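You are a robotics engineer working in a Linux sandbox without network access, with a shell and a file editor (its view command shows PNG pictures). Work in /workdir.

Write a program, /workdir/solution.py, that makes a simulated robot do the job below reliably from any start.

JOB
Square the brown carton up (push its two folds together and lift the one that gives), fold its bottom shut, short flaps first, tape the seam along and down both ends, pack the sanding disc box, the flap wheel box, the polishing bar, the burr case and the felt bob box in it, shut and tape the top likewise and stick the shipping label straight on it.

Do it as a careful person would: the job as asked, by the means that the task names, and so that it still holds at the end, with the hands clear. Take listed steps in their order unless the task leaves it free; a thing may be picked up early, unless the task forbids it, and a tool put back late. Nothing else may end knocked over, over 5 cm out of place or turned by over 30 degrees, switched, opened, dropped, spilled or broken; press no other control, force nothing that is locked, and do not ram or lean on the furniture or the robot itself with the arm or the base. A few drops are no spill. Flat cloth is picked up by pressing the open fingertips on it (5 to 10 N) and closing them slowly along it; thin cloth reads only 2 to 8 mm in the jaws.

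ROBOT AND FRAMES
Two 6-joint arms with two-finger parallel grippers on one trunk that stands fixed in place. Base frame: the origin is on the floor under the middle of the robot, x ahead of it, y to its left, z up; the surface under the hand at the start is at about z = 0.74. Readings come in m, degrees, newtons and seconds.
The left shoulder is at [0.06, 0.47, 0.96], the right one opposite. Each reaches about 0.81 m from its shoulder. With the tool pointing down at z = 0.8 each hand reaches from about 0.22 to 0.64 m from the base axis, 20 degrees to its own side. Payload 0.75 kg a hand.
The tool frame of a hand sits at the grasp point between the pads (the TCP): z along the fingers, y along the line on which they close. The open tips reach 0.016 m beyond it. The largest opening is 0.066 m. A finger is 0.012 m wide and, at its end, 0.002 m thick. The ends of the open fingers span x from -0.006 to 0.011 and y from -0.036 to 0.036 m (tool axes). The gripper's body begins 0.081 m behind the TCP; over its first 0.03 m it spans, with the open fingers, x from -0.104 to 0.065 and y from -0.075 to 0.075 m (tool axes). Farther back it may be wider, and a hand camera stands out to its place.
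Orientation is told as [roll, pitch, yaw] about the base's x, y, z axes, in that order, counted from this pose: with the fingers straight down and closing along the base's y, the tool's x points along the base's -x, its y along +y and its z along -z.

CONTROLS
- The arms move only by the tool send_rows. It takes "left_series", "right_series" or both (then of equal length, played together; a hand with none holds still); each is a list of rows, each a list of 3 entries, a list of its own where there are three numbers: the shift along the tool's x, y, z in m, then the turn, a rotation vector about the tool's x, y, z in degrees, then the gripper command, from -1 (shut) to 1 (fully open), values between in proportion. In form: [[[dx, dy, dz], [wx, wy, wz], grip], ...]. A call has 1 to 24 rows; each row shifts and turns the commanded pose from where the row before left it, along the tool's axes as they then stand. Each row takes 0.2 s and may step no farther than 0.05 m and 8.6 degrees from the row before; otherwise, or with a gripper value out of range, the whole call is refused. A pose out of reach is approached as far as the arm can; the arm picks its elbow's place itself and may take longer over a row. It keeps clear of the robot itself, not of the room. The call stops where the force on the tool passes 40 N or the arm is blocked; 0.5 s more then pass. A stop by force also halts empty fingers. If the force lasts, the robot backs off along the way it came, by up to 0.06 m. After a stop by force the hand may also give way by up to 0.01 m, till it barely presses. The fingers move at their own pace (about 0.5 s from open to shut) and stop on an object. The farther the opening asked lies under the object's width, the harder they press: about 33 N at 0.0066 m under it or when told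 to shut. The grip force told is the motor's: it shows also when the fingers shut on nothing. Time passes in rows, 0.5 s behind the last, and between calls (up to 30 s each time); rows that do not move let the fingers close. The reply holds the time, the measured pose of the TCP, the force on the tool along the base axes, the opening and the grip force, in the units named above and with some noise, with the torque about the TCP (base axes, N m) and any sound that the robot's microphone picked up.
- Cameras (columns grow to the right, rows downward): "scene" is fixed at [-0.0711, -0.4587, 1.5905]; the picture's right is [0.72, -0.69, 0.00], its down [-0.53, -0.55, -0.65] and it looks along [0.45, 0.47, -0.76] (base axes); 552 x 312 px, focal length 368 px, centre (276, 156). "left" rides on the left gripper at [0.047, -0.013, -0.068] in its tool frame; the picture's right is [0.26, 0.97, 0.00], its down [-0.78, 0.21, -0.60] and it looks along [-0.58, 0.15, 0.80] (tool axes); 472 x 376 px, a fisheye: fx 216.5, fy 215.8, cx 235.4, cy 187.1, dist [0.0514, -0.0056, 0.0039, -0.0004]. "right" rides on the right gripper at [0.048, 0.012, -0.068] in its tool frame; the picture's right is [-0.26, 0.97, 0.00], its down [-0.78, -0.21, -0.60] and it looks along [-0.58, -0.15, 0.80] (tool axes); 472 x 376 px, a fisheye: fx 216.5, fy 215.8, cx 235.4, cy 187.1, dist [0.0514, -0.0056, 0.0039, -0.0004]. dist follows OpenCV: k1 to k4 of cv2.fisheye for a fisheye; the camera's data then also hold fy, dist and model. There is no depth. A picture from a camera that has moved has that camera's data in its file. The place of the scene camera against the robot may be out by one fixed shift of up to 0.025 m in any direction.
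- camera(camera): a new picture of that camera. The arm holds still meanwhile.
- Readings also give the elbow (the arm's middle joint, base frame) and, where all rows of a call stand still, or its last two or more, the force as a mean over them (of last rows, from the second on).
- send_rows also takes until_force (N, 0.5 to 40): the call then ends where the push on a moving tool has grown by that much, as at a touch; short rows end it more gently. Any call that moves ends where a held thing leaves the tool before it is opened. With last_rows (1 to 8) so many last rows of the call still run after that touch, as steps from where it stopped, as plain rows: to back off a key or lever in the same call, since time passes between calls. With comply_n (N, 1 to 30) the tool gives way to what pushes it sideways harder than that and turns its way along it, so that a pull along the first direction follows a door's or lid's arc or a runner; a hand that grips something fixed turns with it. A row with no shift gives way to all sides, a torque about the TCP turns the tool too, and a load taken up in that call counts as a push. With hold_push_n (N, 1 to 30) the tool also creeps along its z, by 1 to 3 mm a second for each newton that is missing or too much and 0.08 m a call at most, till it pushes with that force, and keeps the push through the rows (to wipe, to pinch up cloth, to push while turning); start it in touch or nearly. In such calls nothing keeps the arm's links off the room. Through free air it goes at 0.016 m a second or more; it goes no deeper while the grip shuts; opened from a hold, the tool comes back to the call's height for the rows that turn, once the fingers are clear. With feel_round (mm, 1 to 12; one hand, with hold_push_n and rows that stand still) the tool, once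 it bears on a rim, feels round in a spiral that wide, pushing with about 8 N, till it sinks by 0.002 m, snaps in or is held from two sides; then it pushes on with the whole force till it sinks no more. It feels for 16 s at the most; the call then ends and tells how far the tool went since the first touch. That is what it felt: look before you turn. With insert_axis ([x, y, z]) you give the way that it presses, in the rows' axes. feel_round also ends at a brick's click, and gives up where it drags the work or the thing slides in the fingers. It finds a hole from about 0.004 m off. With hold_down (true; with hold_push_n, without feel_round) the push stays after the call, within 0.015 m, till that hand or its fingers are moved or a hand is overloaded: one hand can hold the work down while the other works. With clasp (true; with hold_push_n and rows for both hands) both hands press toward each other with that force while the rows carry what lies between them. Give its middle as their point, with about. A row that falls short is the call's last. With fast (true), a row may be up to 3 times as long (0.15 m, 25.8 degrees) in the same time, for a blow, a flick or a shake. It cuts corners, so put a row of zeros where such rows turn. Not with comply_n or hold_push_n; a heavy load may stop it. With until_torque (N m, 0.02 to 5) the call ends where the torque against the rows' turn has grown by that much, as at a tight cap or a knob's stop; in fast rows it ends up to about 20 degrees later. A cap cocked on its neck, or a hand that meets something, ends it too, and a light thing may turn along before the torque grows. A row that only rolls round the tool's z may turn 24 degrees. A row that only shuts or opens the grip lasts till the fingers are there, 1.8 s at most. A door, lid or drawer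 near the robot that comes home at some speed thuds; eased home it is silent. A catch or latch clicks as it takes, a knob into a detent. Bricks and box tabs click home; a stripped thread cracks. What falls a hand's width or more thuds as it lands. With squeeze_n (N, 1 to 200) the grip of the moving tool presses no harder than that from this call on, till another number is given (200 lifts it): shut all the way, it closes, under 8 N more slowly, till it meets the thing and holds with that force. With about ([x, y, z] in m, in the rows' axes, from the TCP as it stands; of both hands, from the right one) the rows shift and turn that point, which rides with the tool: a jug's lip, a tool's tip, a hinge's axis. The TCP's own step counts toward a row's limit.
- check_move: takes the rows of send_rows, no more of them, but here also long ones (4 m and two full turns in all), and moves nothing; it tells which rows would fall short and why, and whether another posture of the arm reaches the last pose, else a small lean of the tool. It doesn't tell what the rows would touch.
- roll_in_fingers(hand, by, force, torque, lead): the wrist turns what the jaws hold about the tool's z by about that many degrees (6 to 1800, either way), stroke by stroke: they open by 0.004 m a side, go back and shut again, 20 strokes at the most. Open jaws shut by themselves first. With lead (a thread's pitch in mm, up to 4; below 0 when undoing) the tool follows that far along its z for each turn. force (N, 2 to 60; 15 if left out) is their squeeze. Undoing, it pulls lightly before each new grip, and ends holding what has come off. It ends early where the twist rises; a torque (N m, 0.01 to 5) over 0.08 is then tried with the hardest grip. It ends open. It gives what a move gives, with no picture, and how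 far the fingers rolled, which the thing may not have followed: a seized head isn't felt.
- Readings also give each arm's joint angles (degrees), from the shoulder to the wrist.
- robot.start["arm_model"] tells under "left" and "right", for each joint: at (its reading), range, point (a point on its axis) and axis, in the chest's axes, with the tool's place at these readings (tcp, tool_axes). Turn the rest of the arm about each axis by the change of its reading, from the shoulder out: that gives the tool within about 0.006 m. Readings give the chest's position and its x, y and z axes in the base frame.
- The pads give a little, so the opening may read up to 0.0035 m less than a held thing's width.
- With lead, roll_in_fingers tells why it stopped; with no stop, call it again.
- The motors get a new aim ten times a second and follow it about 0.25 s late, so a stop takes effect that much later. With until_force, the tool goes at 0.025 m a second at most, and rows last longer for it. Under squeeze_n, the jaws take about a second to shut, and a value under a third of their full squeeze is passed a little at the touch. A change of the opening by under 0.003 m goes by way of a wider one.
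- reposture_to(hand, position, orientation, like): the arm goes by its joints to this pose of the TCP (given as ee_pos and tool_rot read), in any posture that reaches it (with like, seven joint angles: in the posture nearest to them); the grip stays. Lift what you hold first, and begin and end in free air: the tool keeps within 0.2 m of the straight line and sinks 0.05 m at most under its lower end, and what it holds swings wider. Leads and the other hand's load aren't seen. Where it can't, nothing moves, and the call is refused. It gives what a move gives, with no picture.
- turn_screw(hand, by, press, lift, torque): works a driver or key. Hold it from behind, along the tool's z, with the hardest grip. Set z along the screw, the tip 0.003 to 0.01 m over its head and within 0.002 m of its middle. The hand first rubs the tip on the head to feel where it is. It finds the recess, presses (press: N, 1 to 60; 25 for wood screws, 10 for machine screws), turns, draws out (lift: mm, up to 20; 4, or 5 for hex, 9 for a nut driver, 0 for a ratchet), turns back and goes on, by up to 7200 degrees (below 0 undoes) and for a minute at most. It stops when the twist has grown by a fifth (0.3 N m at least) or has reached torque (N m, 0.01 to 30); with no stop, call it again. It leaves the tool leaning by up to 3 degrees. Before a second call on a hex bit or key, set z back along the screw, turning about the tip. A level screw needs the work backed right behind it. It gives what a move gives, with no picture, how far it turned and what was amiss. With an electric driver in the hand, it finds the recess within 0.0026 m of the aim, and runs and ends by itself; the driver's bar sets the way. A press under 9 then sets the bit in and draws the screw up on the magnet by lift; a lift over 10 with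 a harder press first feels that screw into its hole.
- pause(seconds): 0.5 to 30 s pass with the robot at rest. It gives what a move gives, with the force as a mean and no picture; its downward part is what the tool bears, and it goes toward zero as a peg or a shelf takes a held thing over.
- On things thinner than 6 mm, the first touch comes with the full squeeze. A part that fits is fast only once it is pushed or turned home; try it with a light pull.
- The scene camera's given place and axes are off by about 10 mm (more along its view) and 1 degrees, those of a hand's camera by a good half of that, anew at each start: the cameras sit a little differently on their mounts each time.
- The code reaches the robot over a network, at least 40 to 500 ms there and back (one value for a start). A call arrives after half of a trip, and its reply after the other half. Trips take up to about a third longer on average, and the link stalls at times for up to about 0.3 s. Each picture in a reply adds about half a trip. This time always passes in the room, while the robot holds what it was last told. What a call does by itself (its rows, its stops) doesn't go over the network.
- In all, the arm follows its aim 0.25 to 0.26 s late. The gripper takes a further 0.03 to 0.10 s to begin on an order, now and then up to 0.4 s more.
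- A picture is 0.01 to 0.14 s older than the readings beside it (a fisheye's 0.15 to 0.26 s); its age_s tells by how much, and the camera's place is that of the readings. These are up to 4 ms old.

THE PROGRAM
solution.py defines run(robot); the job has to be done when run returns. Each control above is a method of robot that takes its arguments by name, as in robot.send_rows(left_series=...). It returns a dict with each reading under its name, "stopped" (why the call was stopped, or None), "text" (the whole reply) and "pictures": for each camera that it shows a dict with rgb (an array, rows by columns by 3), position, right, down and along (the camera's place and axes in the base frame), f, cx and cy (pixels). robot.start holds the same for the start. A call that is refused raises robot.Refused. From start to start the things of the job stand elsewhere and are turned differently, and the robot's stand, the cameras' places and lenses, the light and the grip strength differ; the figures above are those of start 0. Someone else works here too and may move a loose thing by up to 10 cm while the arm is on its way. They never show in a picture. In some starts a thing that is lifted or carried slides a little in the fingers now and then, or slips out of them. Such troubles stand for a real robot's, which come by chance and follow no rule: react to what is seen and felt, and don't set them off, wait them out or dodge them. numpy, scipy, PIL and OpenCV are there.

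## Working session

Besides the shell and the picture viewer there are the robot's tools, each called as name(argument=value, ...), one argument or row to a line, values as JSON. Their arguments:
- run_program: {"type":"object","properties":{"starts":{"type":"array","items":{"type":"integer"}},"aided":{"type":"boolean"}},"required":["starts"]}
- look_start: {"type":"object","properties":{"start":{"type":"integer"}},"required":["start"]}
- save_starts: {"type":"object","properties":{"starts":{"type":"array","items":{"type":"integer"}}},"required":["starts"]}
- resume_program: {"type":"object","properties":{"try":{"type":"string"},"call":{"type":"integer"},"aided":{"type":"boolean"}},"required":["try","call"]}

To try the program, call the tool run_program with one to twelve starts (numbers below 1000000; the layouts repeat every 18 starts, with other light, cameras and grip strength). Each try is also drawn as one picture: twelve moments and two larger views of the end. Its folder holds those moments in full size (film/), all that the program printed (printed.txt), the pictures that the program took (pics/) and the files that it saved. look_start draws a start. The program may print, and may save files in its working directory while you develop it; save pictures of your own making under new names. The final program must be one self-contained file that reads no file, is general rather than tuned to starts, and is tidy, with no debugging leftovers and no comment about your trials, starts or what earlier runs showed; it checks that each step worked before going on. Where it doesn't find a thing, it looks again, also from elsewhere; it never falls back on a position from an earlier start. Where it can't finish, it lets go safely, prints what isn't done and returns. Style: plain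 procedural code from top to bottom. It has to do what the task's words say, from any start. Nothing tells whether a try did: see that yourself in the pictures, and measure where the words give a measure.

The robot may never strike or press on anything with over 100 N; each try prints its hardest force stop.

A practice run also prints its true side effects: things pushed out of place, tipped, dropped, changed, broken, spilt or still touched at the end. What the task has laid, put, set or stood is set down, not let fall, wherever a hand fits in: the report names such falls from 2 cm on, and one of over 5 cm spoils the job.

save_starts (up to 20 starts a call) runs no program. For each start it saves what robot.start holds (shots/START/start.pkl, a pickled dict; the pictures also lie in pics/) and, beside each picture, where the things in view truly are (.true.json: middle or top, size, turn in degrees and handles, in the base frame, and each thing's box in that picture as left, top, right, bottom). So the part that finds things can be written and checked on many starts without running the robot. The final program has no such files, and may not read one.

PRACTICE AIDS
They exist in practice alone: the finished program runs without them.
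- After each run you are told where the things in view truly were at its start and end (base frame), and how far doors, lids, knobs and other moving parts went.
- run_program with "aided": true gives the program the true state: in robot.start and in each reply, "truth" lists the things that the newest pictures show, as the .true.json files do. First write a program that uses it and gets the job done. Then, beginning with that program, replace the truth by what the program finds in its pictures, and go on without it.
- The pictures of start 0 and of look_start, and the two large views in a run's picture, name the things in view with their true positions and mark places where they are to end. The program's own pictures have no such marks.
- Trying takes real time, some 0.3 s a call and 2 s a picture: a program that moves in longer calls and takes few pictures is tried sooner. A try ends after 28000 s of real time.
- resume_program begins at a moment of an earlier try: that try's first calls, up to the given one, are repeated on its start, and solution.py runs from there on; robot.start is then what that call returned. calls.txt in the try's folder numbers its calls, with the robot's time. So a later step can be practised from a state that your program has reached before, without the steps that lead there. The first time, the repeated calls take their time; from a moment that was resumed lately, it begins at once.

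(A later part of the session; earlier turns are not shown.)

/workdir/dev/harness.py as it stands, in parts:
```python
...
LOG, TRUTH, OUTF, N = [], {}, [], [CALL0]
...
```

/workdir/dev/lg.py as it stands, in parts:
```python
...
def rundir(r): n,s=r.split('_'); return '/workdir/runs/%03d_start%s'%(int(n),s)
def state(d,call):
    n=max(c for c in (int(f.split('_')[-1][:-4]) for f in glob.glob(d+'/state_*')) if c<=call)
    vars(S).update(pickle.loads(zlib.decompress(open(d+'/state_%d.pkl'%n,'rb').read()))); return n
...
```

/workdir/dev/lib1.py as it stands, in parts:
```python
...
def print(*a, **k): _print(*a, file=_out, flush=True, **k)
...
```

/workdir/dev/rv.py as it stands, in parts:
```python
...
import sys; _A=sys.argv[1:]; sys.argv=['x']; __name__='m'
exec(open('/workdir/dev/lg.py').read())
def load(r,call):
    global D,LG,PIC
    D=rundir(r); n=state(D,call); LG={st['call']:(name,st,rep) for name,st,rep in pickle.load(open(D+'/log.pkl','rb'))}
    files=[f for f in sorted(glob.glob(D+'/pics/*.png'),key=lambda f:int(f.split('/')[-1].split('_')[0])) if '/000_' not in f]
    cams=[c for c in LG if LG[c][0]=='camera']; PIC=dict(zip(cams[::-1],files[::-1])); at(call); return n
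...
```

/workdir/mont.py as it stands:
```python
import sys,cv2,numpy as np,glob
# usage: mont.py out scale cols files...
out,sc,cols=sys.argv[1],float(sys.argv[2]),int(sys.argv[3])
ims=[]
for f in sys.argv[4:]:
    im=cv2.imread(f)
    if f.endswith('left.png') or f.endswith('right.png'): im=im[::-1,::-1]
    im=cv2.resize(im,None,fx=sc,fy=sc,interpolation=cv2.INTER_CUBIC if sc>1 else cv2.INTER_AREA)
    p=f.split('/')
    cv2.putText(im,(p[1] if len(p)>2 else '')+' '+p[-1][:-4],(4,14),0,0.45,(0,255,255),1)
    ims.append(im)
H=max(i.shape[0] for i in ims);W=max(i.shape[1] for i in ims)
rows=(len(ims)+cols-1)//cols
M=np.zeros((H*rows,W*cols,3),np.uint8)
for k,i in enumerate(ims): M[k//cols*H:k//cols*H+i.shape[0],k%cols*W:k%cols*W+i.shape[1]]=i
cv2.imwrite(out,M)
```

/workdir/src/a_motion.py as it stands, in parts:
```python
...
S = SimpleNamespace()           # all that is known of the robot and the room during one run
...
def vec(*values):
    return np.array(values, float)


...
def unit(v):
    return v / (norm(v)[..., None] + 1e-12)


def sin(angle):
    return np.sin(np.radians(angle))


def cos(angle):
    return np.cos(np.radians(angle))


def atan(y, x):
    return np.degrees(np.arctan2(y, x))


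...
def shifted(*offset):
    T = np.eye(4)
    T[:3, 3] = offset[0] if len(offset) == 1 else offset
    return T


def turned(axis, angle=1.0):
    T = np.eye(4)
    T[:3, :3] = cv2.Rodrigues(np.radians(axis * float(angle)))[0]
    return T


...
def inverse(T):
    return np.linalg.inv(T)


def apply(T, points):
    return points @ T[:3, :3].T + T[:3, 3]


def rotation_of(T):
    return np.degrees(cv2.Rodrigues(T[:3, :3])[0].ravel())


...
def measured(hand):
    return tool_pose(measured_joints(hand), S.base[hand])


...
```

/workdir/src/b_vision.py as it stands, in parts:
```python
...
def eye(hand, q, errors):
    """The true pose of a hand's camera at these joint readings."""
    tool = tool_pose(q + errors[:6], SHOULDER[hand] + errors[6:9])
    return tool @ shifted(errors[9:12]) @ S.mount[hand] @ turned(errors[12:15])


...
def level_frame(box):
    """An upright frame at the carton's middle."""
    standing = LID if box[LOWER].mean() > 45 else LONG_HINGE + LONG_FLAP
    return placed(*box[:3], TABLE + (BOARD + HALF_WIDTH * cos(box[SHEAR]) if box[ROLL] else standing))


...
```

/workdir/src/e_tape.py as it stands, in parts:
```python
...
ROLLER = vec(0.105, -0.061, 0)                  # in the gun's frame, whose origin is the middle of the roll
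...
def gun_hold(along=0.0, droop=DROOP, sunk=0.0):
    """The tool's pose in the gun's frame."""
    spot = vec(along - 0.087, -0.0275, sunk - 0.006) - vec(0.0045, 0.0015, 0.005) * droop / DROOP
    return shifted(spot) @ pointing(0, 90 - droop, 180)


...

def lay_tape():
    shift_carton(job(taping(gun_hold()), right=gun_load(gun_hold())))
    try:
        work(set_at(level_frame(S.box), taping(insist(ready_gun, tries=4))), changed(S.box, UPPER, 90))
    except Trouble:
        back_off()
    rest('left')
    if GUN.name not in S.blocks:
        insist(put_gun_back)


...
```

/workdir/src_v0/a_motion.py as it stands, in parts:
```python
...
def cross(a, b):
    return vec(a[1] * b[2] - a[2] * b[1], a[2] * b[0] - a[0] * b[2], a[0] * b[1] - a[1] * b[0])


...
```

```bash
cd /workdir && grep -A30 'STEP 6' runs/053_start5/out.txt | cut -c1-230 | head -24
```

```text
244 t728 STEP 6 turning it top up
248 t748    move_carton l err[ 1 -1  0] F[ 0 -1  2] w49.4 r err[ 0  1 -3] F[ 1 -1  2] w49.9 |  
251 t761    move_carton l err[-1  0 -4] F[ 6 -3 -2] w49.4 r err[ 1  0 -1] F[-1  0 -2] w49.9 | (399.0 47.5 827)? yaw -75.5 tilt 90 wall 88.5 b[89 89 90 90] t[0 0 0? 1] 
256 t770    agreement 0.87 1.34
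256 t770  SEEN (347.2 2.8) yaw -75.1 wall 94 up[90 88 94 93] low[ 1  1 -1  2] roll 0 cpu 4
256 t770  TRUE (345.0 6.0 790) yaw -75.5 tilt 90 wall 88.5 b[89? 89 90? 90?] t[0 0 0 1]
260 t787    move_carton l err[-1 -1  1] F[ 0 -1  3] w49.4 r err[1 1 1] F[-2 -2  3] w49.9 |  
262 t797    move_carton l err[-1  0 -3] F[ 4 -3 -3] w49.4 r err[-1 -1 -2] F[ 0  0 -3] w49.9 | (375.0 24.5 800) yaw -58.1 tilt 90 wall 88.5 b[89 89 90? 90?] t[0 47 0 -35] 
267 t807    agreement 0.69 1.26
270 t812    agreement 0.68 1.30
273 t820    agreement 0.58 1.13
276 t829    agreement 0.54 0.93
276 t829 TROUBLE the carton is not to be made out ['run', 'turn_over', 'tip_carton', 'work_until', 'see_carton']
276 t829 END FAILED in 6: the carton is not to be made out cpu 135
```

```bash
cd /workdir && cat dev/lg.py | head -30; python dev/lg.py 53_5 247 253 | cut -c1-260; python dev/lg.py 53_3 257 263 | cut -c1-260;  python dev/lg.py 53_4 2 3 | cut -c1-100; grep -A6 'STEP 6' runs/053_start{1,4,6,7,10}/out.txt | grep -E 'TRUE|SEEN' | cut -c1-150
```

```text
# lg.py run_start first last : per-call hand state + true box
import sys; A=sys.argv[1:]
exec(open('/workdir/dev/ds.py').read().replace("if os.path.exists('/workdir/view/a.png'): os.remove('/workdir/view/a.png')",''))
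for f in sorted(glob.glob('/workdir/src/[a-w]_*.py')): exec(compile(open(f).read(),f,'exec'))
CALL0=0; SNAP=[]; H=open('/workdir/dev/harness.py').read(); exec(H[:H.index("after('perform'")])
def rundir(r): n,s=r.split('_'); return '/workdir/runs/%03d_start%s'%(int(n),s)
def state(d,call):
    n=max(c for c in (int(f.split('_')[-1][:-4]) for f in glob.glob(d+'/state_*')) if c<=call)
    vars(S).update(pickle.loads(zlib.decompress(open(d+'/state_%d.pkl'%n,'rb').read()))); return n
if __name__=='__main__':
    d=rundir(A[0]); n0=state(d,int(A[1]))
    for name,st,r in pickle.load(open(d+'/log.pkl','rb')):
        N[0]=st['call']; TRUTH.update({t['name']:dict(t,call=N[0]) for t in r.get('truth',[])})
        if N[0]==n0 and 'common' not in vars(S): S.common=np.r_[((np.array(TRUTH['brown carton']['centre'])+TRUTH['brown carton back wall']['centre'])/2)[:2]-S.box[:2],0]
        if 'g' in A: S.load['right']=gun_load(gun_hold())
        if int(A[1])<=N[0]<=int(A[2]) and 't' in r:
            S.last=r; S.q=st['q']; S.aim=st['aim']; print(N[0],r['t'],[w for w in st['who'] if w not in('wrapped','call','play','perform','work','carry_out')][-1],*([gun_text(),np.round(r['right_ft_force']),r['right_grip_width']] if 'g' in A else [hands_text(['right']),S.q['right'].round(),(measured_joints('right')-S.q['right']).round(1),[TRUTH.get('red tape gun',{}).get(k) for k in ('centre','yaw','tilt')]] if 'r' in A else [hands_text(['left']),S.q['left'].round(),(measured_joints('left')-S.q['left']).round(1)] if 'l' in A else [hands_text(HANDS),'|',true_box()]),r.get('heard') or '')
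247 747.2 travel l err[-2 -2 -1] F[1 6 0] w49.4 r err[ 1  0 -9] F[1 0 1] w49.9 | (343.5 -0.5 864) yaw -26.1 tilt 90 wall 88.5 b[90 90 90 90] t[0 0 0 1?] 
248 748.5 move_carton l err[ 1 -1  0] F[ 0 -1  2] w49.4 r err[ 0  1 -3] F[ 1 -1  2] w49.9 | (343.5 -0.5 864) yaw -26.1 tilt 90 wall 88.5 b[90 90 90 90] t[0 0 0 1?] 
249 754.0 move_carton l err[ 1 -1 -2] F[ 0  2 -3] w49.4 r err[ 5 -3 -2] F[ 5 -6 -5] w50.2 | (341.0 30.5 868)? yaw -74.3 tilt 90 wall 88.5 b[90 90 90 90] t[0 0 0? 1?] 
250 759.3 move_carton l err[-1 -3 -4] F[ 5 -2 -3] w49.4 r err[-1  3 -1] F[ 6  3 -2] w49.9 | (399.5 47.5 827)? yaw -75.5 tilt 86 wall 88.5 b[89 89 90 90] t[0 0 0? 1] 
251 761.3 move_carton l err[-1  0 -4] F[ 6 -3 -2] w49.4 r err[ 1  0 -1] F[-1  0 -2] w49.9 | (399.0 47.5 827)? yaw -75.5 tilt 90 wall 88.5 b[89 89 90 90] t[0 0 0? 1] 
252 766.5 travel l err[0 2 0] F[ 4 -3  1] w65.5 r err[-1 -3  5] F[4 2 0] w66.0 | (345.0 6.0 790) yaw -75.5 tilt 90 wall 88.5 b[89 89 90? 90] t[0 0 0 1] 
253 767.5 reposture l err[-1  2 -1] F[ 4 -2  1] w65.5 r err[  2 -24 -35] F[4 4 2] w66.0 | (345.0 6.0 790) yaw -75.5 tilt 90 wall 88.5 b[89 89 90? 90] t[0 0 0 1] 
257 793.5 travel l err[-1  0 -3] F[ 0  8 -1] w49.9 r err[-1  0 -3] F[0 0 1] w49.9 | (372.5 -42.0 864) yaw -31.2 tilt 90 wall 89.8 b[90 90 90 90] t[0 0 1 0?] 
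258 795.0 move_carton l err[-2  1  0] F[-1 -1  1] w49.9 r err[-1  0 -1] F[ 2 -1  1] w49.9 | (372.5 -42.0 864) yaw -31.2 tilt 90 wall 89.8 b[90 90 90 90] t[0 0 1 0?] 
259 800.5 move_carton l err[ 1 -2  3] F[-1  2 -2] w49.9 r err[ 4 -4  0] F[ 7 -7 -4] w49.9 | (360.0 -13.0 870)? yaw -77.2 tilt 90 wall 89.8 b[90 90 90 90] t[0 0 1? 0?] 
260 806.1 move_carton l err[ 2 -2  0] F[ 4 -2 -3] w49.9 r err[-2  2  2] F[ 4  2 -1] w49.9 | (417.5 1.5 827)? yaw -77.9 tilt 90 wall 89.8 b[89 89 90 90] t[0 0 1? 0] 
261 808.3 move_carton l err[ 1  1 -1] F[ 6 -4 -2] w49.9 r err[-1  0 -1] F[-2  0 -2] w49.9 | (417.5 1.5 827)? yaw -77.9 tilt 90 wall 89.8 b[89 89 90 90] t[0 0 1 0] 
262 813.3 travel l err[2 1 3] F[ 4 -5  2] w65.9 r err[-1 -2  3] F[4 3 1] w65.9 | (348.0 -37.5 790) yaw -77.9 tilt 90 wall 89.8 b[89 89 90 90] t[0 0 1 0] 
263 814.5 reposture l err[1 1 3] F[ 3 -5  1] w65.9 r err[  1 -27 -29] F[4 4 0] w65.9 | (348.0 -37.5 790) yaw -77.9 tilt 90 wall 89.8 b[89 89 90 90] t[0 0 1 0] 
2 2.0 reposture l err[0 0 0] F[1 0 0] w65.9 r err[ 0 -1  1] F[-3 -6 -3] w65.9 | (356.0 -10.0 746) ya
3 5.0 travel l err[-2  0  1] F[ 4 -5  2] w65.9 r err[1 0 1] F[4 4 1] w65.9 | (356.0 -10.0 746) yaw -
runs/053_start1/out.txt-224 t678  SEEN (429.4 -7.6) yaw -82.4 wall 90 up[ 1  1  1 -2] low[90 90 90 90] roll 90 cpu 5
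runs/053_start1/out.txt-224 t678  TRUE (433.5 4.5 880)? yaw -81.4 tilt 180 wall 89.5 b[89 89 90? 90] t[0 0 0? 1]
runs/053_start4/out.txt-252 t838  SEEN (396.8 -59.1) yaw -74.0 wall 90 up[1 4 1 4] low[90 90 90 90] roll 90 cpu 4
runs/053_start4/out.txt-252 t838  TRUE (412.0 -31.5 880)? yaw -73.7 tilt 180 wall 89.7 b[89 89 90? 90] t[0 0 0? 1]
runs/053_start6/out.txt-273 t792  SEEN (382.6 36.2) yaw -76.7 wall 90 up[0 7 1 5] low[90 90 90 90] roll 90 cpu 4
runs/053_start6/out.txt-273 t792  TRUE (384.0 35.0 818)? yaw -76.7 tilt 180 wall 89.2 b[89 89 90? 90] t[0 0 1 0]
runs/053_start7/out.txt-344 t952  SEEN (389.0 -19.0) yaw -80.6 wall 92 up[-1  4  1  0] low[90 90 90 90] roll 90 cpu 3
runs/053_start7/out.txt-344 t952  TRUE (390.0 -18.5 821)? yaw -79.6 tilt 180 wall 87.6 b[89 89 90? 90] t[0 0 1 1]
runs/053_start10/out.txt-213 t643  SEEN (356.8 -19.9) yaw -73.2 wall 90 up[-1  7  2  7] low[90 90 90 90] roll 90 cpu 6
runs/053_start10/out.txt-213 t643  TRUE (363.0 -16.0 818)? yaw -71.9 tilt 180 wall 89.9 b[89 89 90? 90] t[0 0 1? 1]
```

```bash
cd /workdir
cat > dev/end2.py <<'E'
import sys; B_=sys.argv[1:]; sys.argv=sys.argv[:1]; __name__='x'
exec(open('/workdir/dev/lg.py').read())
for r_ in B_:
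    d=rundir(r_); states={int(f.split('_')[-1][:-4]) for f in glob.glob(d+'/state_*')}; TRUTH.clear(); print('==',r_); state(d,min(states))
    for name,st,r in pickle.load(open(d+'/log.pkl','rb')):
        N[0]=st['call']; TRUTH.update({t['name']:dict(t,call=N[0]) for t in r.get('truth',[])})
        if N[0] in states: state(d,N[0])
        g=TRUTH.get('red tape gun')
        if 'lay_tape' in st['who'] and 'work' in st['who'] and 'perform' in st['who'] and 'move_carton' not in st['who'] and g and g['call']==N[0]:
            S.last=r; Bm=inverse(shifted(S.common)@level_frame(S.box)); M=Bm@shifted(S.common)@measured('right'); G=M@inverse(gun_hold())
            dd=Bm[:3,:3]@unit(np.subtract(g['centre'],g['handles'][0])); c=apply(Bm,np.array(g['centre']))
            if dd[0]<.6: continue
            zz=cos(g['tilt']); zs=[vec(cos(a)*sin(g['tilt']),sin(a)*sin(g['tilt']),zz) for a in np.arange(-130,-50,.1)]; z=min(zs,key=lambda z:abs(z@dd))
            x=turned(z,-10.2)[:3,:3]@dd; y=np.cross(z,x); ro=c+.1405*x-.0505*y; R=np.eye(4); R[:3,:3]=np.c_[x,y,z]; R[:3,3]=ro-R[:3,:3]@ROLLER
            print(N[0],'roller',(ro*1000).round().astype(int),'lead %.0f walltilt %.1f skew %.1f'%(atan(x[0],-x[2]),np.degrees(z[0]),np.degrees(z[2])),'tcp y %.0f'%(M[1,3]*1000),'rot(gun axes)',rotation_of(inverse(G)@R).round().astype(int),'tcp in gun',((inverse(R)@M-gun_hold())[:3,3]*1000).round().astype(int),'w %.1f g %.0f'%(r['right_grip_width']*1000,r['right_grasp_force']),r.get('heard') or '')
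E
python dev/end2.py 53_1 53_3 53_4 53_5 53_6 53_7 53_9 53_10 | cut -c1-170
```

```text
== 53_1
191 roller [-126   -5   20] lead 58 walltilt -0.6 skew 1.0 tcp y 13 rot(gun axes) [ 0  1 -6] tcp in gun [-6  0 -3] w 23.0 g 33 rip
443 roller [-126   -9   29] lead 60 walltilt -2.7 skew 1.0 tcp y 14 rot(gun axes) [ 0 -1 -4] tcp in gun [-4  1 -3] w 22.3 g 33 rip
== 53_3
238 roller [-127   -9   20] lead 58 walltilt -4.2 skew 1.0 tcp y 16 rot(gun axes) [ 2 -3 -6] tcp in gun [-3  1  0] w 22.6 g 33 rip
== 53_4
179 roller [-134  -29   20] lead 58 walltilt -10.7 skew 1.0 tcp y 15 rot(gun axes) [  5 -10  -6] tcp in gun [ 2  1 -4] w 22.7 g 33 
224 roller [-123   -9   18] lead 58 walltilt -1.2 skew 3.0 tcp y 18 rot(gun axes) [ 0 -2 -6] tcp in gun [-3 -1 -6] w 22.3 g 33 rip
476 roller [-127  -17   21] lead 59 walltilt -4.9 skew 1.0 tcp y 14 rot(gun axes) [ 2 -4 -5] tcp in gun [-3  0 -4] w 22.7 g 33 rip
== 53_5
185 roller [-101   -8   63] lead 28 walltilt -2.1 skew 2.0 tcp y 13 rot(gun axes) [ 1 -3  4] tcp in gun [-5  6 -2] w 22.1 g 22 rip, rip, rip
186 roller [-128  -20    2] lead 56 walltilt -10.2 skew -2.0 tcp y 14 rot(gun axes) [ 7 -7 -8] tcp in gun [-6  6 -2] w 23.9 g 21 
228 roller [-99 -14  63] lead 28 walltilt -0.3 skew 3.0 tcp y 13 rot(gun axes) [-1 -4  5] tcp in gun [-4  8 -6] w 22.1 g 22 rip, rip, rip
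229 roller [-127  -24    2] lead 56 walltilt -10.1 skew -2.0 tcp y 15 rot(gun axes) [ 7 -8 -7] tcp in gun [-5  5 -7] w 23.7 g 22 rip, rip
== 53_6
241 roller [-127  -10   21] lead 58 walltilt -1.8 skew 3.0 tcp y 16 rot(gun axes) [-1 -2 -6] tcp in gun [-4  1 -3] w 22.6 g 33 rip
493 roller [-127   -7   18] lead 57 walltilt -3.1 skew 0.0 tcp y 15 rot(gun axes) [ 2 -2 -6] tcp in gun [-5  1 -2] w 23.0 g 33 rip
== 53_7
311 roller [-126   -1   20] lead 60 walltilt -1.9 skew 0.0 tcp y 11 rot(gun axes) [ 1  1 -4] tcp in gun [-3  4  4] w 22.6 g 29 rip
610 roller [-128  -23   19] lead 59 walltilt -8.2 skew 1.0 tcp y 15 rot(gun axes) [ 3 -6 -5] tcp in gun [-2  3 -2] w 22.8 g 29 rip
== 53_9
204 roller [-128  -37   26] lead 58 walltilt -14.2 skew 3.0 tcp y 18 rot(gun axes) [  4 -12  -6] tcp in gun [1 0 0] w 23.0 g 21 
243 roller [-127  -20   21] lead 57 walltilt -8.5 skew 0.0 tcp y 15 rot(gun axes) [ 5 -6 -7] tcp in gun [-1  0 -3] w 23.0 g 21 
== 53_10
185 roller [-126   -5   15] lead 58 walltilt -0.7 skew 1.0 tcp y 11 rot(gun axes) [ 0  2 -6] tcp in gun [-3  2 -1] w 23.2 g 23 rip
446 roller [-125   -5   17] lead 58 walltilt -0.2 skew 1.0 tcp y 10 rot(gun axes) [ 0  2 -6] tcp in gun [-5  1 -1] w 23.6 g 23 rip
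```

```bash
cd /workdir && ls runs/02[0-2]_start13/pics/ | grep -E '^1[5-9].*right' | head -20; ls runs/03[2-8]*/pics | grep -E 'right' | tail -5; python mont.py view/a.png 0.8 3 $(ls runs/020_start13/pics/1[5-6]*_right.png | head -3) $(ls runs/021_start13/pics/1[5-6]*_right.png | head -3)
```

```text
152_right.json
152_right.png
157_right.json
157_right.png
160_right.json
160_right.png
156_right.json
156_right.png
165_right.json
165_right.png
167_right.json
167_right.png
215_right.json
215_right.png
```

View /workdir/view/a.png

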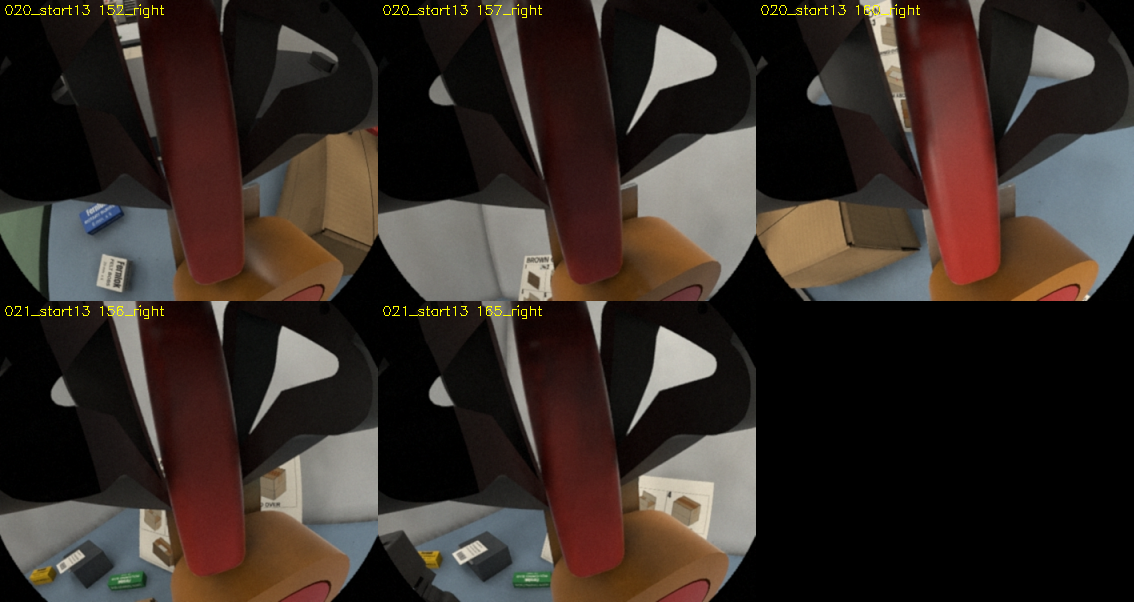

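```bash
cd /workdir && for s in 1 3 4 5 6 7 8 9 10 13 15; do grep -B3 -E 'STEP (5|11) ' runs/053_start$s/out.txt | grep -E 'SEEN|TRUE' | sed -E 's/^[0-9]+ t[0-9]+ +//; s/ cpu.*//; s/tilt 90//' | paste - - | sed "s/^/$s /" | cut -c1-200; done; grep -h -B3 -A6 'has not met' runs/053_start{3,7}/out.txt | grep -v 'back_off' | cut -c1-250 | head -12
```

```text
1 SEEN (417.3 89.4) yaw -81.3 wall 90 up[90 84 86 54] low[ 1 -1  0  2] roll 0	TRUE (407.0 97.0 864) yaw -80.3  wall 89.5 b[87 87 53 53] t[0? 0 0? 1?]
1 SEEN (447.4 93.7) yaw -77.1 wall 90 up[84 93 93 61] low[90 90 90 90] roll 0	TRUE (437.5 101.5 790) yaw -76.7  wall 89.6 b[89? 89 90? 90?] t[87 87 53 52]
3 SEEN (365.6 62.7) yaw -86.2 wall 89 up[91 83 93 55] low[1 0 0 2] roll 0	TRUE (366.5 63.5 864) yaw -86.6  wall 89.5 b[87 87 53 53] t[0? 0 0? 1?]
4 SEEN (391.2 83.4) yaw -83.5 wall 90 up[84 84 82 62] low[1 0 0 3] roll 0	TRUE (390.5 87.0 864) yaw -82.5  wall 89.4 b[87 87 53 53] t[0? 0 1? 2?]
4 SEEN (442.5 89.4) yaw -80.5 wall 91 up[81 91 56 56] low[90 90 90 90] roll 0	TRUE (442.5 92.5 790) yaw -80.3  wall 89.7 b[89? 89? 90 90?] t[87 87 53 53]
5 SEEN (374.9 79.8) yaw -82.4 wall 89 up[84 81 54 54] low[ 2 -1  0  1] roll 0	TRUE (370.5 80.0 864) yaw -82.5  wall 88.5 b[88 88 53 53] t[0 0? 0? 1?]
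6 SEEN (371.0 68.9) yaw -88.0 wall 89 up[91 83 91 55] low[1 0 0 3] roll 0	TRUE (372.0 66.5 864) yaw -87.7  wall 89.7 b[87 87 53 53] t[0? 0 1? 1?]
6 SEEN (440.8 86.1) yaw -82.1 wall 91 up[91 90 93 61] low[90 90 90 90] roll 0	TRUE (441.0 84.5 790) yaw -82.0  wall 89.3 b[89 89 90? 90?] t[87 87 53 53]
7 SEEN (362.0 75.7) yaw -88.9 wall 89 up[84 81 91 55] low[0 0 0 2] roll 0	TRUE (362.0 75.0 864) yaw -88.3  wall 89.3 b[87 87 53 53] t[0? 0 0? 2?]
7 SEEN (458.9 99.3) yaw -92.9 wall 92 up[84 83 85 60] low[90 90 90 90] roll 0	TRUE (459.0 99.0 790) yaw -92.9  wall 87.8 b[89? 89 90? 90?] t[88 88 53 53]
8 SEEN (415.5 94.5) yaw -77.0 wall 89 up[84 85 55 55] low[ 0 -1  0  3] roll 0	TRUE (419.0 94.5 864) yaw -76.7  wall 89.0 b[87 87 53 53] t[0 0 0? 1?]
9 SEEN (361.1 64.4) yaw -84.1 wall 89 up[84 83 93 58] low[1 1 0 4] roll 0	TRUE (360.5 65.0 864)? yaw -83.7  wall 89.5 b[87 87 53 53] t[0 0 1? 2?]
10 SEEN (356.1 60.4) yaw -89.9 wall 90 up[83 84 92 55] low[1 0 0 3] roll 0	TRUE (360.0 64.5 864) yaw -88.9  wall 89.4 b[87 87 53 53] t[0? 0 0? 2?]
10 SEEN (370.9 67.5) yaw -68.6 wall 91 up[84 86 56 56] low[90 90 90 90] roll 0	TRUE (374.0 69.0 790) yaw -67.8  wall 89.9 b[89? 89 90 90?] t[87 87 53 52]
13 SEEN (359.3 78.1) yaw -86.8 wall 89 up[85 81 53 54] low[ 1  0 -1  3] roll 0	TRUE (359.5 75.0 864) yaw -86.6  wall 88.9 b[88 88 53 53] t[0 0? 1? 2?]
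15 SEEN (360.3 71.7) yaw -88.8 wall 88 up[87 90 93 55] low[1 1 0 3] roll 0	TRUE (363.0 71.5 864) yaw -88.9  wall 88.4 b[88 88 53 53] t[0 0? 0? 0?]
176 t525    take_gun r err[2 0 4] F[ 0  0 -8] w21.8 | (376.0 -41.5 864)? yaw -32.7 tilt 90 wall 89.9 b[87 87 52 52] t[0 0? 0? 0] roller[325 -15 -40] meas[326 -14 -32] aim[332  -5   5] lead 64 tilt 72 droop+2.1 pry+0.2 c[ 1  0 -3] M[-0.   0.2  0. ]
181 t540    hold [-3. -0. -2.] 50.1 roller[258  70 334] meas[258  69 342] aim[260  64 359] lead 83 tilt 84 droop+1.9 pry-0.0 c[ 2  0 -3] M[-0.   0.3  0. ]
184 t551    lay_tape l err[ 1  0 -1] F[ 1 -1  3] w65.9 r err[ 0 -1  1] F[ 1  0 -2] w21.8 |  roller[140  -1  16] meas[142  -9  17] aim[143  -4  26] lead -6 tilt 1 droop+1.7 pry-0.2 c[ 2 -2 -4] M[-0.1 -0.1 -0.1]
185 t557 TROUBLE a hand has not met what it should ['lay_tape', 'work', 'carry_out', 'perform', 'play']
194 t583    put_gun_back r err[-1  1  1] F[ 1  1 -2] w21.8 |  roller[322 -16 -86] meas[322 -15 -79] aim[322 -11 -71] lead 64 tilt 71 droop+1.6 pry-0.2 c[ 2  0 -3] M[-0.1  0.4 -0.1]
196 t587    put_gun_back r err[1 0 2] F[-2 -2  4] w21.8 | (367.5 0.0 864) yaw -41.3 tilt 90 wall 89.2 b[87? 86 53 41] t[0 0? 1 0] roller[324 -20 -99] meas[ 318  -23 -149] aim[ 318  -18 -144] lead 89 tilt 90 droop-16.8 pry-0.9 c[-4  0 12] M[-0.1 -0.1 
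197 t588    place tape gun [ 0.509 -0.212  0.77 ] 12
198 t590    put_gun_back r err[-3 -2 -4] F[ 0  0 -3] w65.9 | (367.5 0.0 864) yaw -41.3 tilt 90 wall 89.2 b[87? 86 53 41] t[0 0? 1 0] 
--
306 t946  SEEN (331.9 -14.0) yaw -63.2 wall 90 up[19 19  7 -1] low[90 90 90 90] roll 0 cpu 8
306 t946  TRUE (392.5 10.5 845)? yaw -63.2 tilt 180 wall 89.8 b[89 89 90 90] t[0 1 1 1]
308 t956    bend l err[ 0 -1  2] F[0 1 7] w0.0 r err[-1 -1 -1] F[1 1 4] w0.0 |  
```

```bash
cd /workdir && python dev/lg.py 53_3 182 187 | cut -c1-220; grep -E 'SEEN|TRUE' runs/053_start3/out.txt | awk '$1>150 && $1<184' | cut -c1-150; grep -E 'TROUBLE|STOP' runs/053_start7/out.txt | cut -c1-150
```

```text
182 546.7 travel l err[-2  5  7] F[ 2 -1  2] w65.9 r err[-1 -3  7] F[ 2  3 -2] w21.8 | (376.0 -41.5 864) yaw -32.7 tilt 90 wall 89.9 b[87 87 52 52] t[0 0? 0? 0] 
183 550.3 travel l err[ 1  2 -2] F[0 1 0] w65.9 r err[ 1 -2  4] F[-6 -3 -5] w21.8 | (376.0 -41.5 864) yaw -32.7 tilt 90 wall 89.9 b[87? 87 52 52] t[0 0 0? 0] 
184 551.6 lay_tape l err[ 1  0 -1] F[ 1 -1  3] w65.9 r err[ 0 -1  1] F[ 1  0 -2] w21.8 | (376.0 -41.5 864) yaw -32.7 tilt 90 wall 89.9 b[87? 87 52 52] t[0 0 0? 0] 
185 557.3 lay_tape l err[ -6   6 -30] F[-2 -1 10] w65.5 r err[-7  8 -2] F[-4 -6 -8] w22.2 | (387.0 -13.0 864) yaw -41.3 tilt 90 wall 89.5 b[87? 114 80 45] t[0? 0 0? 0] 
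186 559.6 wait l err[ -6   6 -30] F[ 0  0 10] w65.5 r err[-7  8 -2] F[-4 -6 -6] w22.2 | (387.0 -13.0 864) yaw -41.3 tilt 90 wall 89.5 b[87? 114 80 45] t[0? 0 0? 0] 
187 562.5 back_off l err[-1  0  3] F[ 0  1 -4] w65.9 r err[-11  14  -1] F[-4 -2 -5] w21.8 | (367.5 0.0 864) yaw -41.3 tilt 90 wall 89.2 b[87? 86 53 41] t[0? 0 0? 0] 
154 t453  SEEN (365.6 62.7) yaw -86.2 wall 89 up[91 83 93 55] low[1 0 0 2] roll 0 cpu 5
154 t453  TRUE (366.5 63.5 864) yaw -86.6 tilt 90 wall 89.5 b[87 87 53 53] t[0? 0 0? 1?]
161 t489  SEEN (366.2 -58.7) yaw -32.7 wall 90 up[91 83 54 52] low[0 1 0 1] roll 0 cpu 5
161 t489  TRUE (366.0 -59.0 864) yaw -32.7 tilt 90 wall 89.9 b[87 87 52 52] t[0? 0 0? 1]
164 t481 TROUBLE a hand has not met what it should ['ready_gun', 'take_gun', 'carry_out', 'perform', 'play']
176 t507 TROUBLE a hand has not met what it should ['ready_gun', 'take_gun', 'carry_out', 'perform', 'play']
188 t532 TROUBLE a hand has not met what it should ['ready_gun', 'take_gun', 'carry_out', 'perform', 'play']
189 t534 TROUBLE the left arm cannot go straight to where it is needed ['work_until', 'lay_tape', 'insist', 'back_off', 'perform']
200 t557 TROUBLE a hand has not met what it should ['ready_gun', 'take_gun', 'carry_out', 'perform', 'play']
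201 t559 TROUBLE the left arm cannot go straight to where it is needed ['work_until', 'lay_tape', 'insist', 'back_off', 'perform']
201 t559 TROUBLE the left arm cannot go straight to where it is needed ['work_until', 'lay_tape', 'insist', 'back_off', 'perform']
205 t566 TROUBLE the left arm cannot go straight to where it is needed ['tape_seam', 'work_until', 'lay_tape', 'back_off', 'perform']
205 t566 TROUBLE the left arm cannot go straight to where it is needed ['tape_seam', 'work_until', 'lay_tape', 'back_off', 'perform']
219 t597 TROUBLE a hand has not met what it should ['ready_gun', 'take_gun', 'carry_out', 'perform', 'play']
232 t623 STOP stopped in row 5 (right hand): the force on the tool passed its limit at 40 N (the readings are from after the stop); the commanded pose
232 t624 TROUBLE an arm was stopped on its way ['ready_gun', 'take_gun', 'carry_out', 'perform', 'play']
258 t690 TROUBLE a hand has not met what it should ['lay_tape', 'work', 'carry_out', 'perform', 'play']
395 t1119 TROUBLE the fingers have missed the flap wheel box ['run', 'pack', 'insist', 'pack_item', 'grip']
517 t1444 STOP stopped in row 8 (left hand): the force on the tool passed its limit at 48 N (the readings are from after the stop); the commanded pose
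517 t1447 TROUBLE an arm was stopped on its way ['bend', 'work', 'carry_out', 'perform', 'play']
573 t1624 TROUBLE the tape gun does not sit in the hand as it should ['work_until', 'lay_tape', 'insist', 'ready_gun', 'see_gun_hold']
576 t1630 TROUBLE the right arm cannot go straight to where it is needed ['work_until', 'lay_tape', 'insist', 'back_off', 'perform']
```

```bash
cd /workdir && cat dev/p1.py dev/map.py dev/mock.py rep.py | cut -c1-330; cat mk.py | cut -c1-200
```

```text
import sys; sys.argv=['x']; __name__='m'
exec(open('/workdir/dev/mock.py').read())
def setup(s):
    r=R(); r.start=pickle.load(open(f'/workdir/shots/{s}/start.pkl','rb')); begin(r); S.packed=[]; L=LAY[s]
    del S.blocks['unseen']; S.edge=L['edge']; S.blocks['leaflet']=L['leaflet']
    for it in [GUN,LABEL]+ITEMS: note_place(it,L[it.name])
    S.blocks['wall']=[wall_at(L.get('wall',.62))]; return L
import sys; ARG=sys.argv[1:]; sys.argv=['x']; __name__='m'
exec(open('/workdir/dev/mock.py').read())
r=R(); r.start=pickle.load(open('/workdir/shots/0/start.pkl','rb')); begin(r); del S.blocks['unseen']; S.blocks['wall']=[wall_at(.615)]
def show(name,jobs,z,yaws,at=None):
    print(name,'z',z,'(rows x .50..0.32, cols y .12..-.09)'); print('     '+''.join('%-10d'%y for y in yaws))
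    for x in np.arange(.5,.31,-.03):
        print('%.2f '%x+'  '.join(''.join('.' if c>=10 else '%d'%c for c in [min(strain(t,blocks_but(),placed(x,y,yaw,TABLE+z),l) for t,l in jobs) for y in np.arange(.12,-.1,-.03)]) for yaw in yaws))
    for a in at or []:
        print(a,' '.join('%s=%.2f'%(n,v) for v,n in explain(jobs[0][0],blocks_but(),jobs[0][1],placed(*a,TABLE+z))[:5] if v<.8))
HI,LO=.1238,.052
for a in ARG: exec(a)
# kinematic mock with perception replaced by truth/expectation.  usage: mock.py starts... [-n last_step] [-v]
import os
os.environ['OMP_NUM_THREADS']=os.environ['OPENBLAS_NUM_THREADS']='1'
import sys,pickle,json,time,glob,numpy as np,traceback
np.set_printoptions(precision=3,suppress=True,linewidth=200)
for f in sorted(glob.glob('/workdir/src/[a-w]_*.py')): exec(compile(open(f).read(),f,'exec'))
exec(open('/workdir/dev/explain.py').read())
LAY=pickle.load(open('/workdir/dev/layouts.pkl','rb')); OUT=[]
def say(*a): OUT.append(' '.join(map(str,a)))
class R:
    t=0; Refused=KeyboardInterrupt; pics=0
    def rep(s):
        r=dict(s.start,stopped=None,text='t:',t=round(s.t,1))
        for h in HANDS:
            r[h+'_joint angles']=np.insert(S.q[h]*JOINT_SIGN[h],2,0)
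            near=min(ITEMS+[GUN],key=lambda it:norm(apply(S.pose[it.name],-.09*EX*(it is GUN))-meant(h)[:3,3])); r[h+'_grip_width']=S.opening[h] or (.018 if near is GUN else near.size[1])
            if len(S.load[h].points): r[h+'_grip_width']=S.last[h+'_grip_width']
        return r
    def send_rows(s,left_series=(),right_series=(),**k):
        for r in [*left_series,*right_series]: assert norm(np.array(r[0]))<=.05 and norm(np.array(r[1]))<=8.6 and abs(r[2])<=1,r
        s.t+=.8+.2*len(left_series or right_series); return s.rep()
    def pause(s,seconds): s.t+=seconds; return s.rep()
def take_view(h): S.robot.pics+=1
def see_carton(*a): look(level_frame(S.box)[:3,3],HANDS,42,.34); believe(S.box)
def locate(it,views): return S.pose[it.name]
def reposture(h,q): S.q[h]=q; S.aim[h]=aim_for(h,q,ZERO); S.robot.t+=2; return True
def refine(it,x,views): return S.pose[it.name],1
evidence=lambda *a:0; support=lambda *a:0; fit_edges=lambda it,sh,x,g,*a:g; agreement=lambda *a:(1,1)
label_near=lambda *a:np.eye(4); is_taped=lambda:True
def in_carton(it,hand,slot):
    look(level_frame(S.box)[:3,3],[hand],80,.27); note_place(it,level_frame(S.box)@shifted(slot)); S.packed.append(it.name); return True
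_pi=pack_item
def pack_item(it,slot): p=packing_plan(it,slot); (VERB or p.cost>5) and say('  ',it.name,slot,round(p.cost,1)); _pi(it,slot)
grip=lambda hand,it,w,f: set_jaws(hand,0); has_lost_load=lambda h:False
def back_off(): say('  TROUBLE',traceback.format_exc().split('\n')[-2][9:],[f.name for f in traceback.extract_tb(sys.exc_info()[2])][1:5])
_co=carry_out
def carry_out(script,later=()):
    who=[f.name for f in traceback.extract_stack() if f.name not in('work','carry_out','insist')][-1]
    m=explain(trace([*script,*later]),blocks_but('carton',*[it.name for it in ITEMS if who=='pack_item'],*[GUN.name]*('gun' in who),*['label']*('label' in who)),S.load)
    if VERB or m[0][0]<.12: say('  ',who,' '.join('%s=%.2f'%(n,v) for v,n in m[:4] if v<(.8 if VERB else .3)))
    _co(script,later)
def one(s):
    OUT.clear(); t0=time.time(); r=R(); r.start=pickle.load(open(f'/workdir/shots/{s}/start.pkl','rb')); begin(r); S.packed=[]; L=LAY[s]
    del S.blocks['unseen']; S.edge=L['edge']; S.blocks['leaflet']=L['leaflet']
    for it in [GUN,LABEL]+ITEMS: note_place(it,L[it.name])
    believe(changed(FLAT,slice(3),L['flat'])); S.blocks['wall']=[wall_at(L.get('wall',.62))]; rest(*HANDS); say('== %d'%s,L['flat'],'edge',round(S.edge,2))
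    for name,step in STEPS[1:LAST+1]:
        t=time.time(); b=S.box
        try: step()
        except Exception: say(traceback.format_exc()[-700:]); break
        if VERB or (b[:3]!=S.box[:3]).any(): say(' ',name,S.box[:3],'sim',round(r.t),'cpu',round(time.time()-t))
    say(' total sim',round(r.t),'pics',r.pics,'cpu',round(time.time()-t0)); print('\n'.join(OUT),flush=True)
A=sys.argv[1:]; VERB='-v' in A; LAST=99
if '-n' in A: LAST=int(A.pop(A.index('-n')+1))
if __name__=='__main__':
    from multiprocessing import Pool
    Pool(2).map(one,[int(a) for a in A if a.isdigit()],1)
import re
def _p(f): return '/workdir/src/%s.py'%f if '/' not in f else f
def rep(f,*pairs):
    p=_p(f); s=open(p).read()
    for a,b in zip(pairs[::2],pairs[1::2]):
        if s.count(a)==1: s=s.replace(a,b)
        else: print('NOT REPLACED',f,s.count(a),a[:80])
    open(p,'w').write(s)
def fun(f,new,after=None):
    """replace top-level function(s) by name; new ones go behind the one before (or behind `after`)"""
    p=_p(f); s=open(p).read(); find=lambda name: re.search(r'^def %s\(.*?(?=\n\n\n|\n?\Z)'%name,s,re.S|re.M)
    last=find(after).end() if after else None
    for part in re.split(r'\n\n\n(?=def )',new.strip('\n')):
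        m=find(re.match(r'def (\w+)',part).group(1))
        if m: s=s[:m.start()]+part+s[m.end():]; last=m.start()+len(part)
        else:
            last=len(s.rstrip('\n')) if last is None else last; s=s[:last]+'\n\n\n'+part+s[last:]; last+=3+len(part)
    open(p,'w').write(s)
def drop(f,*names):
    p=_p(f); s=open(p).read()
    for name in names: s=re.sub(r'\n\n\ndef %s\(.*?(?=\n\n\n|\n?\Z)'%name,'',s,flags=re.S)
    open(p,'w').write(s)
#!/usr/bin/env python3
"""mk.py final | mk.py [last=N] [first=N] [snap=1,2] [@run_start:call] [extra.py]"""
import sys,glob,base64
src=''.join(open(f).read() for f in sorted(glob.glob('/workdir/src/[a-w]_*.py')))
A=sys.argv[1:]
if A!=['final']:
    o=dict(a.split('=') for a in A if '=' in a); R=None; call=0
    for a in A:
        if a[0]=='@':
            r,call=a[1:].split(':'); n,s=r.split('_'); d='%03d_start%s'%(int(n),s)
            R=base64.b64encode(open('/workdir/runs/%s/state_%s.pkl'%(d,call),'rb').read()); print('resume',d,call)
    src+='\nRESUME=%r\nCALL0=%s\nLAST=%s\nFIRST=%s\nSNAP=[%s]\n'%(R,call,o.get('last',99),o.get('first'),o.get('snap',''))
    src+=open('/workdir/dev/harness.py').read()
    for a in A:
        if a.endswith('.py'): src+='\n'+open(a).read()
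compile(src,'s','exec'); open('/workdir/solution.py','w').write(src); print(len(src.splitlines()),'lines')
```

```bash
cd /workdir && sed -i 's/np.arange(.12,-.1,-.03)/np.arange(.09,-.13,-.03)/; s/cols y .12..-.09/cols y .09..-.12/' dev/map.py && python dev/map.py "L=dict(right=gun_load(gun_hold())); t=trace(taping(gun_hold())); Y=[-50,-40,-30,-20,-10,0]
show('right',[(dict(right=t['right']),L)],HI,Y,[(.35,0,-30),(.35,0,-20),(.38,.03,-30),(.35,0,-40)]); show('both',[(t,L)],HI,Y,[(.35,0,-30),(.35,0,-20)]); show('right',[(dict(right=t['right']),L)],LO,Y,[(.35,0,-30),(.38,.03,-30)]); show('both',[(t,L)],LO,Y)"; python - <<'E'
import pickle,numpy as np
L=pickle.load(open('/workdir/dev/layouts.pkl','rb'))
print(' | '.join('%d: %.2f %.2f %d e%.2f'%(s,*L[s]['tape gun'][:2,3],np.degrees(np.arctan2(L[s]['tape gun'][1,0],L[s]['tape gun'][0,0])),L[s]['edge']) for s in range(18)))
E
```

```text
right z 0.1238 (rows x .50..0.32, cols y .09..-.12)
     -50       -40       -30       -20       -10       0         
0.50 ........  .......0  ........  ........  ........  ........
0.47 ........  .....000  ........  ........  ........  ........
0.44 ........  .....000  ......00  ........  ........  ........
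0.41 ........  .....000  ....0000  .......0  ........  ........
0.38 ........  ......00  ...00000  .....000  ........  ........
0.35 ........  ......00  ...00000  ...00000  ......00  ........
0.32 ........  ......00  ....0000  ..000000  ....000.  ........
(0.35, 0, -30) r.q3(25)@26/38=0.29
(0.35, 0, -20) 
(0.38, 0.03, -30) r.q3(-6)@26/38=-2.41 r.q2(69)@28/38=-0.73
(0.35, 0, -40) r.q3(-48)@26/38=-5.89 r.q2(70)@28/38=-0.85
both z 0.1238 (rows x .50..0.32, cols y .09..-.12)
     -50       -40       -30       -20       -10       0         
0.50 ........  ........  ........  ........  ........  ........
0.47 ........  ........  ........  ........  ........  ........
0.44 ........  ........  ......0.  ........  ........  ........
0.41 ........  ........  ....0000  .......1  ........  ........
0.38 ........  ......0.  ...00000  .....000  ........  ........
0.35 ........  ......00  ...00000  ...00000  ......01  ........
0.32 ........  ......00  ....0000  ..000000  ....111.  ........
(0.35, 0, -30) r.q3(25)@26/38=0.29
(0.35, 0, -20) l.jump@13/38=0.67
right z 0.052 (rows x .50..0.32, cols y .09..-.12)
     -50       -40       -30       -20       -10       0         
0.50 .......0  .....000  ........  ........  ........  ........
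0.47 .......0  .....000  .....000  ........  ........  ........
0.44 .......0  .....000  ...00000  ......00  ........  ........
0.41 .......0  .....000  ...00000  ....0000  .......1  ........
0.38 .......0  .....000  ...00000  ...00000  .....000  ........
0.35 .......1  .....000  ...00000  ........  ........  ........
0.32 ........  ........  ........  ........  ........  ........
(0.35, 0, -30) r.robot@32/38=0.32
(0.38, 0.03, -30) r.q2(76)@28/38=-2.07 r.q3(3)@26/38=-1.50
both z 0.052 (rows x .50..0.32, cols y .09..-.12)
     -50       -40       -30       -20       -10       0         
0.50 ........  ........  ........  ........  ........  ........
0.47 ........  ........  .....1..  ........  ........  ........
0.44 ........  ........  ...0000.  ......10  ........  ........
0.41 ........  .....0..  ...00000  ....0000  .......1  ........
0.38 ........  .....00.  ...00000  ...00000  .......1  ........
0.35 ........  .....100  ...11000  ........  ........  ........
0.32 ........  ........  ........  ........  ........  ........
0: 0.63 -0.21 0 e0.31 | 1: 0.55 -0.25 0 e0.31 | 2: 0.55 -0.25 0 e0.31 | 3: 0.51 -0.21 11 e0.21 | 4: 0.59 -0.18 16 e0.26 | 5: 0.46 -0.18 2 e0.18 | 6: 0.54 -0.20 3 e0.22 | 7: 0.52 -0.24 -4 e0.21 | 8: 0.64 -0.27 7 e0.31 | 9: 0.49 -0.14 8 e0.22 | 10: 0.40 -0.25 0 e0.17 | 11: 0.45 -0.25 0 e0.22 | 12: 0.56 -0.20 0 e0.22 | 13: 0.40 -0.20 0 e0.18 | 14: 0.43 -0.25 0 e0.17 | 15: 0.39 -0.19 -2 e0.16 | 16: 0.42 -0.22 -5 e0.16 | 17: 0.54 -0.23 0 e0.23
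```

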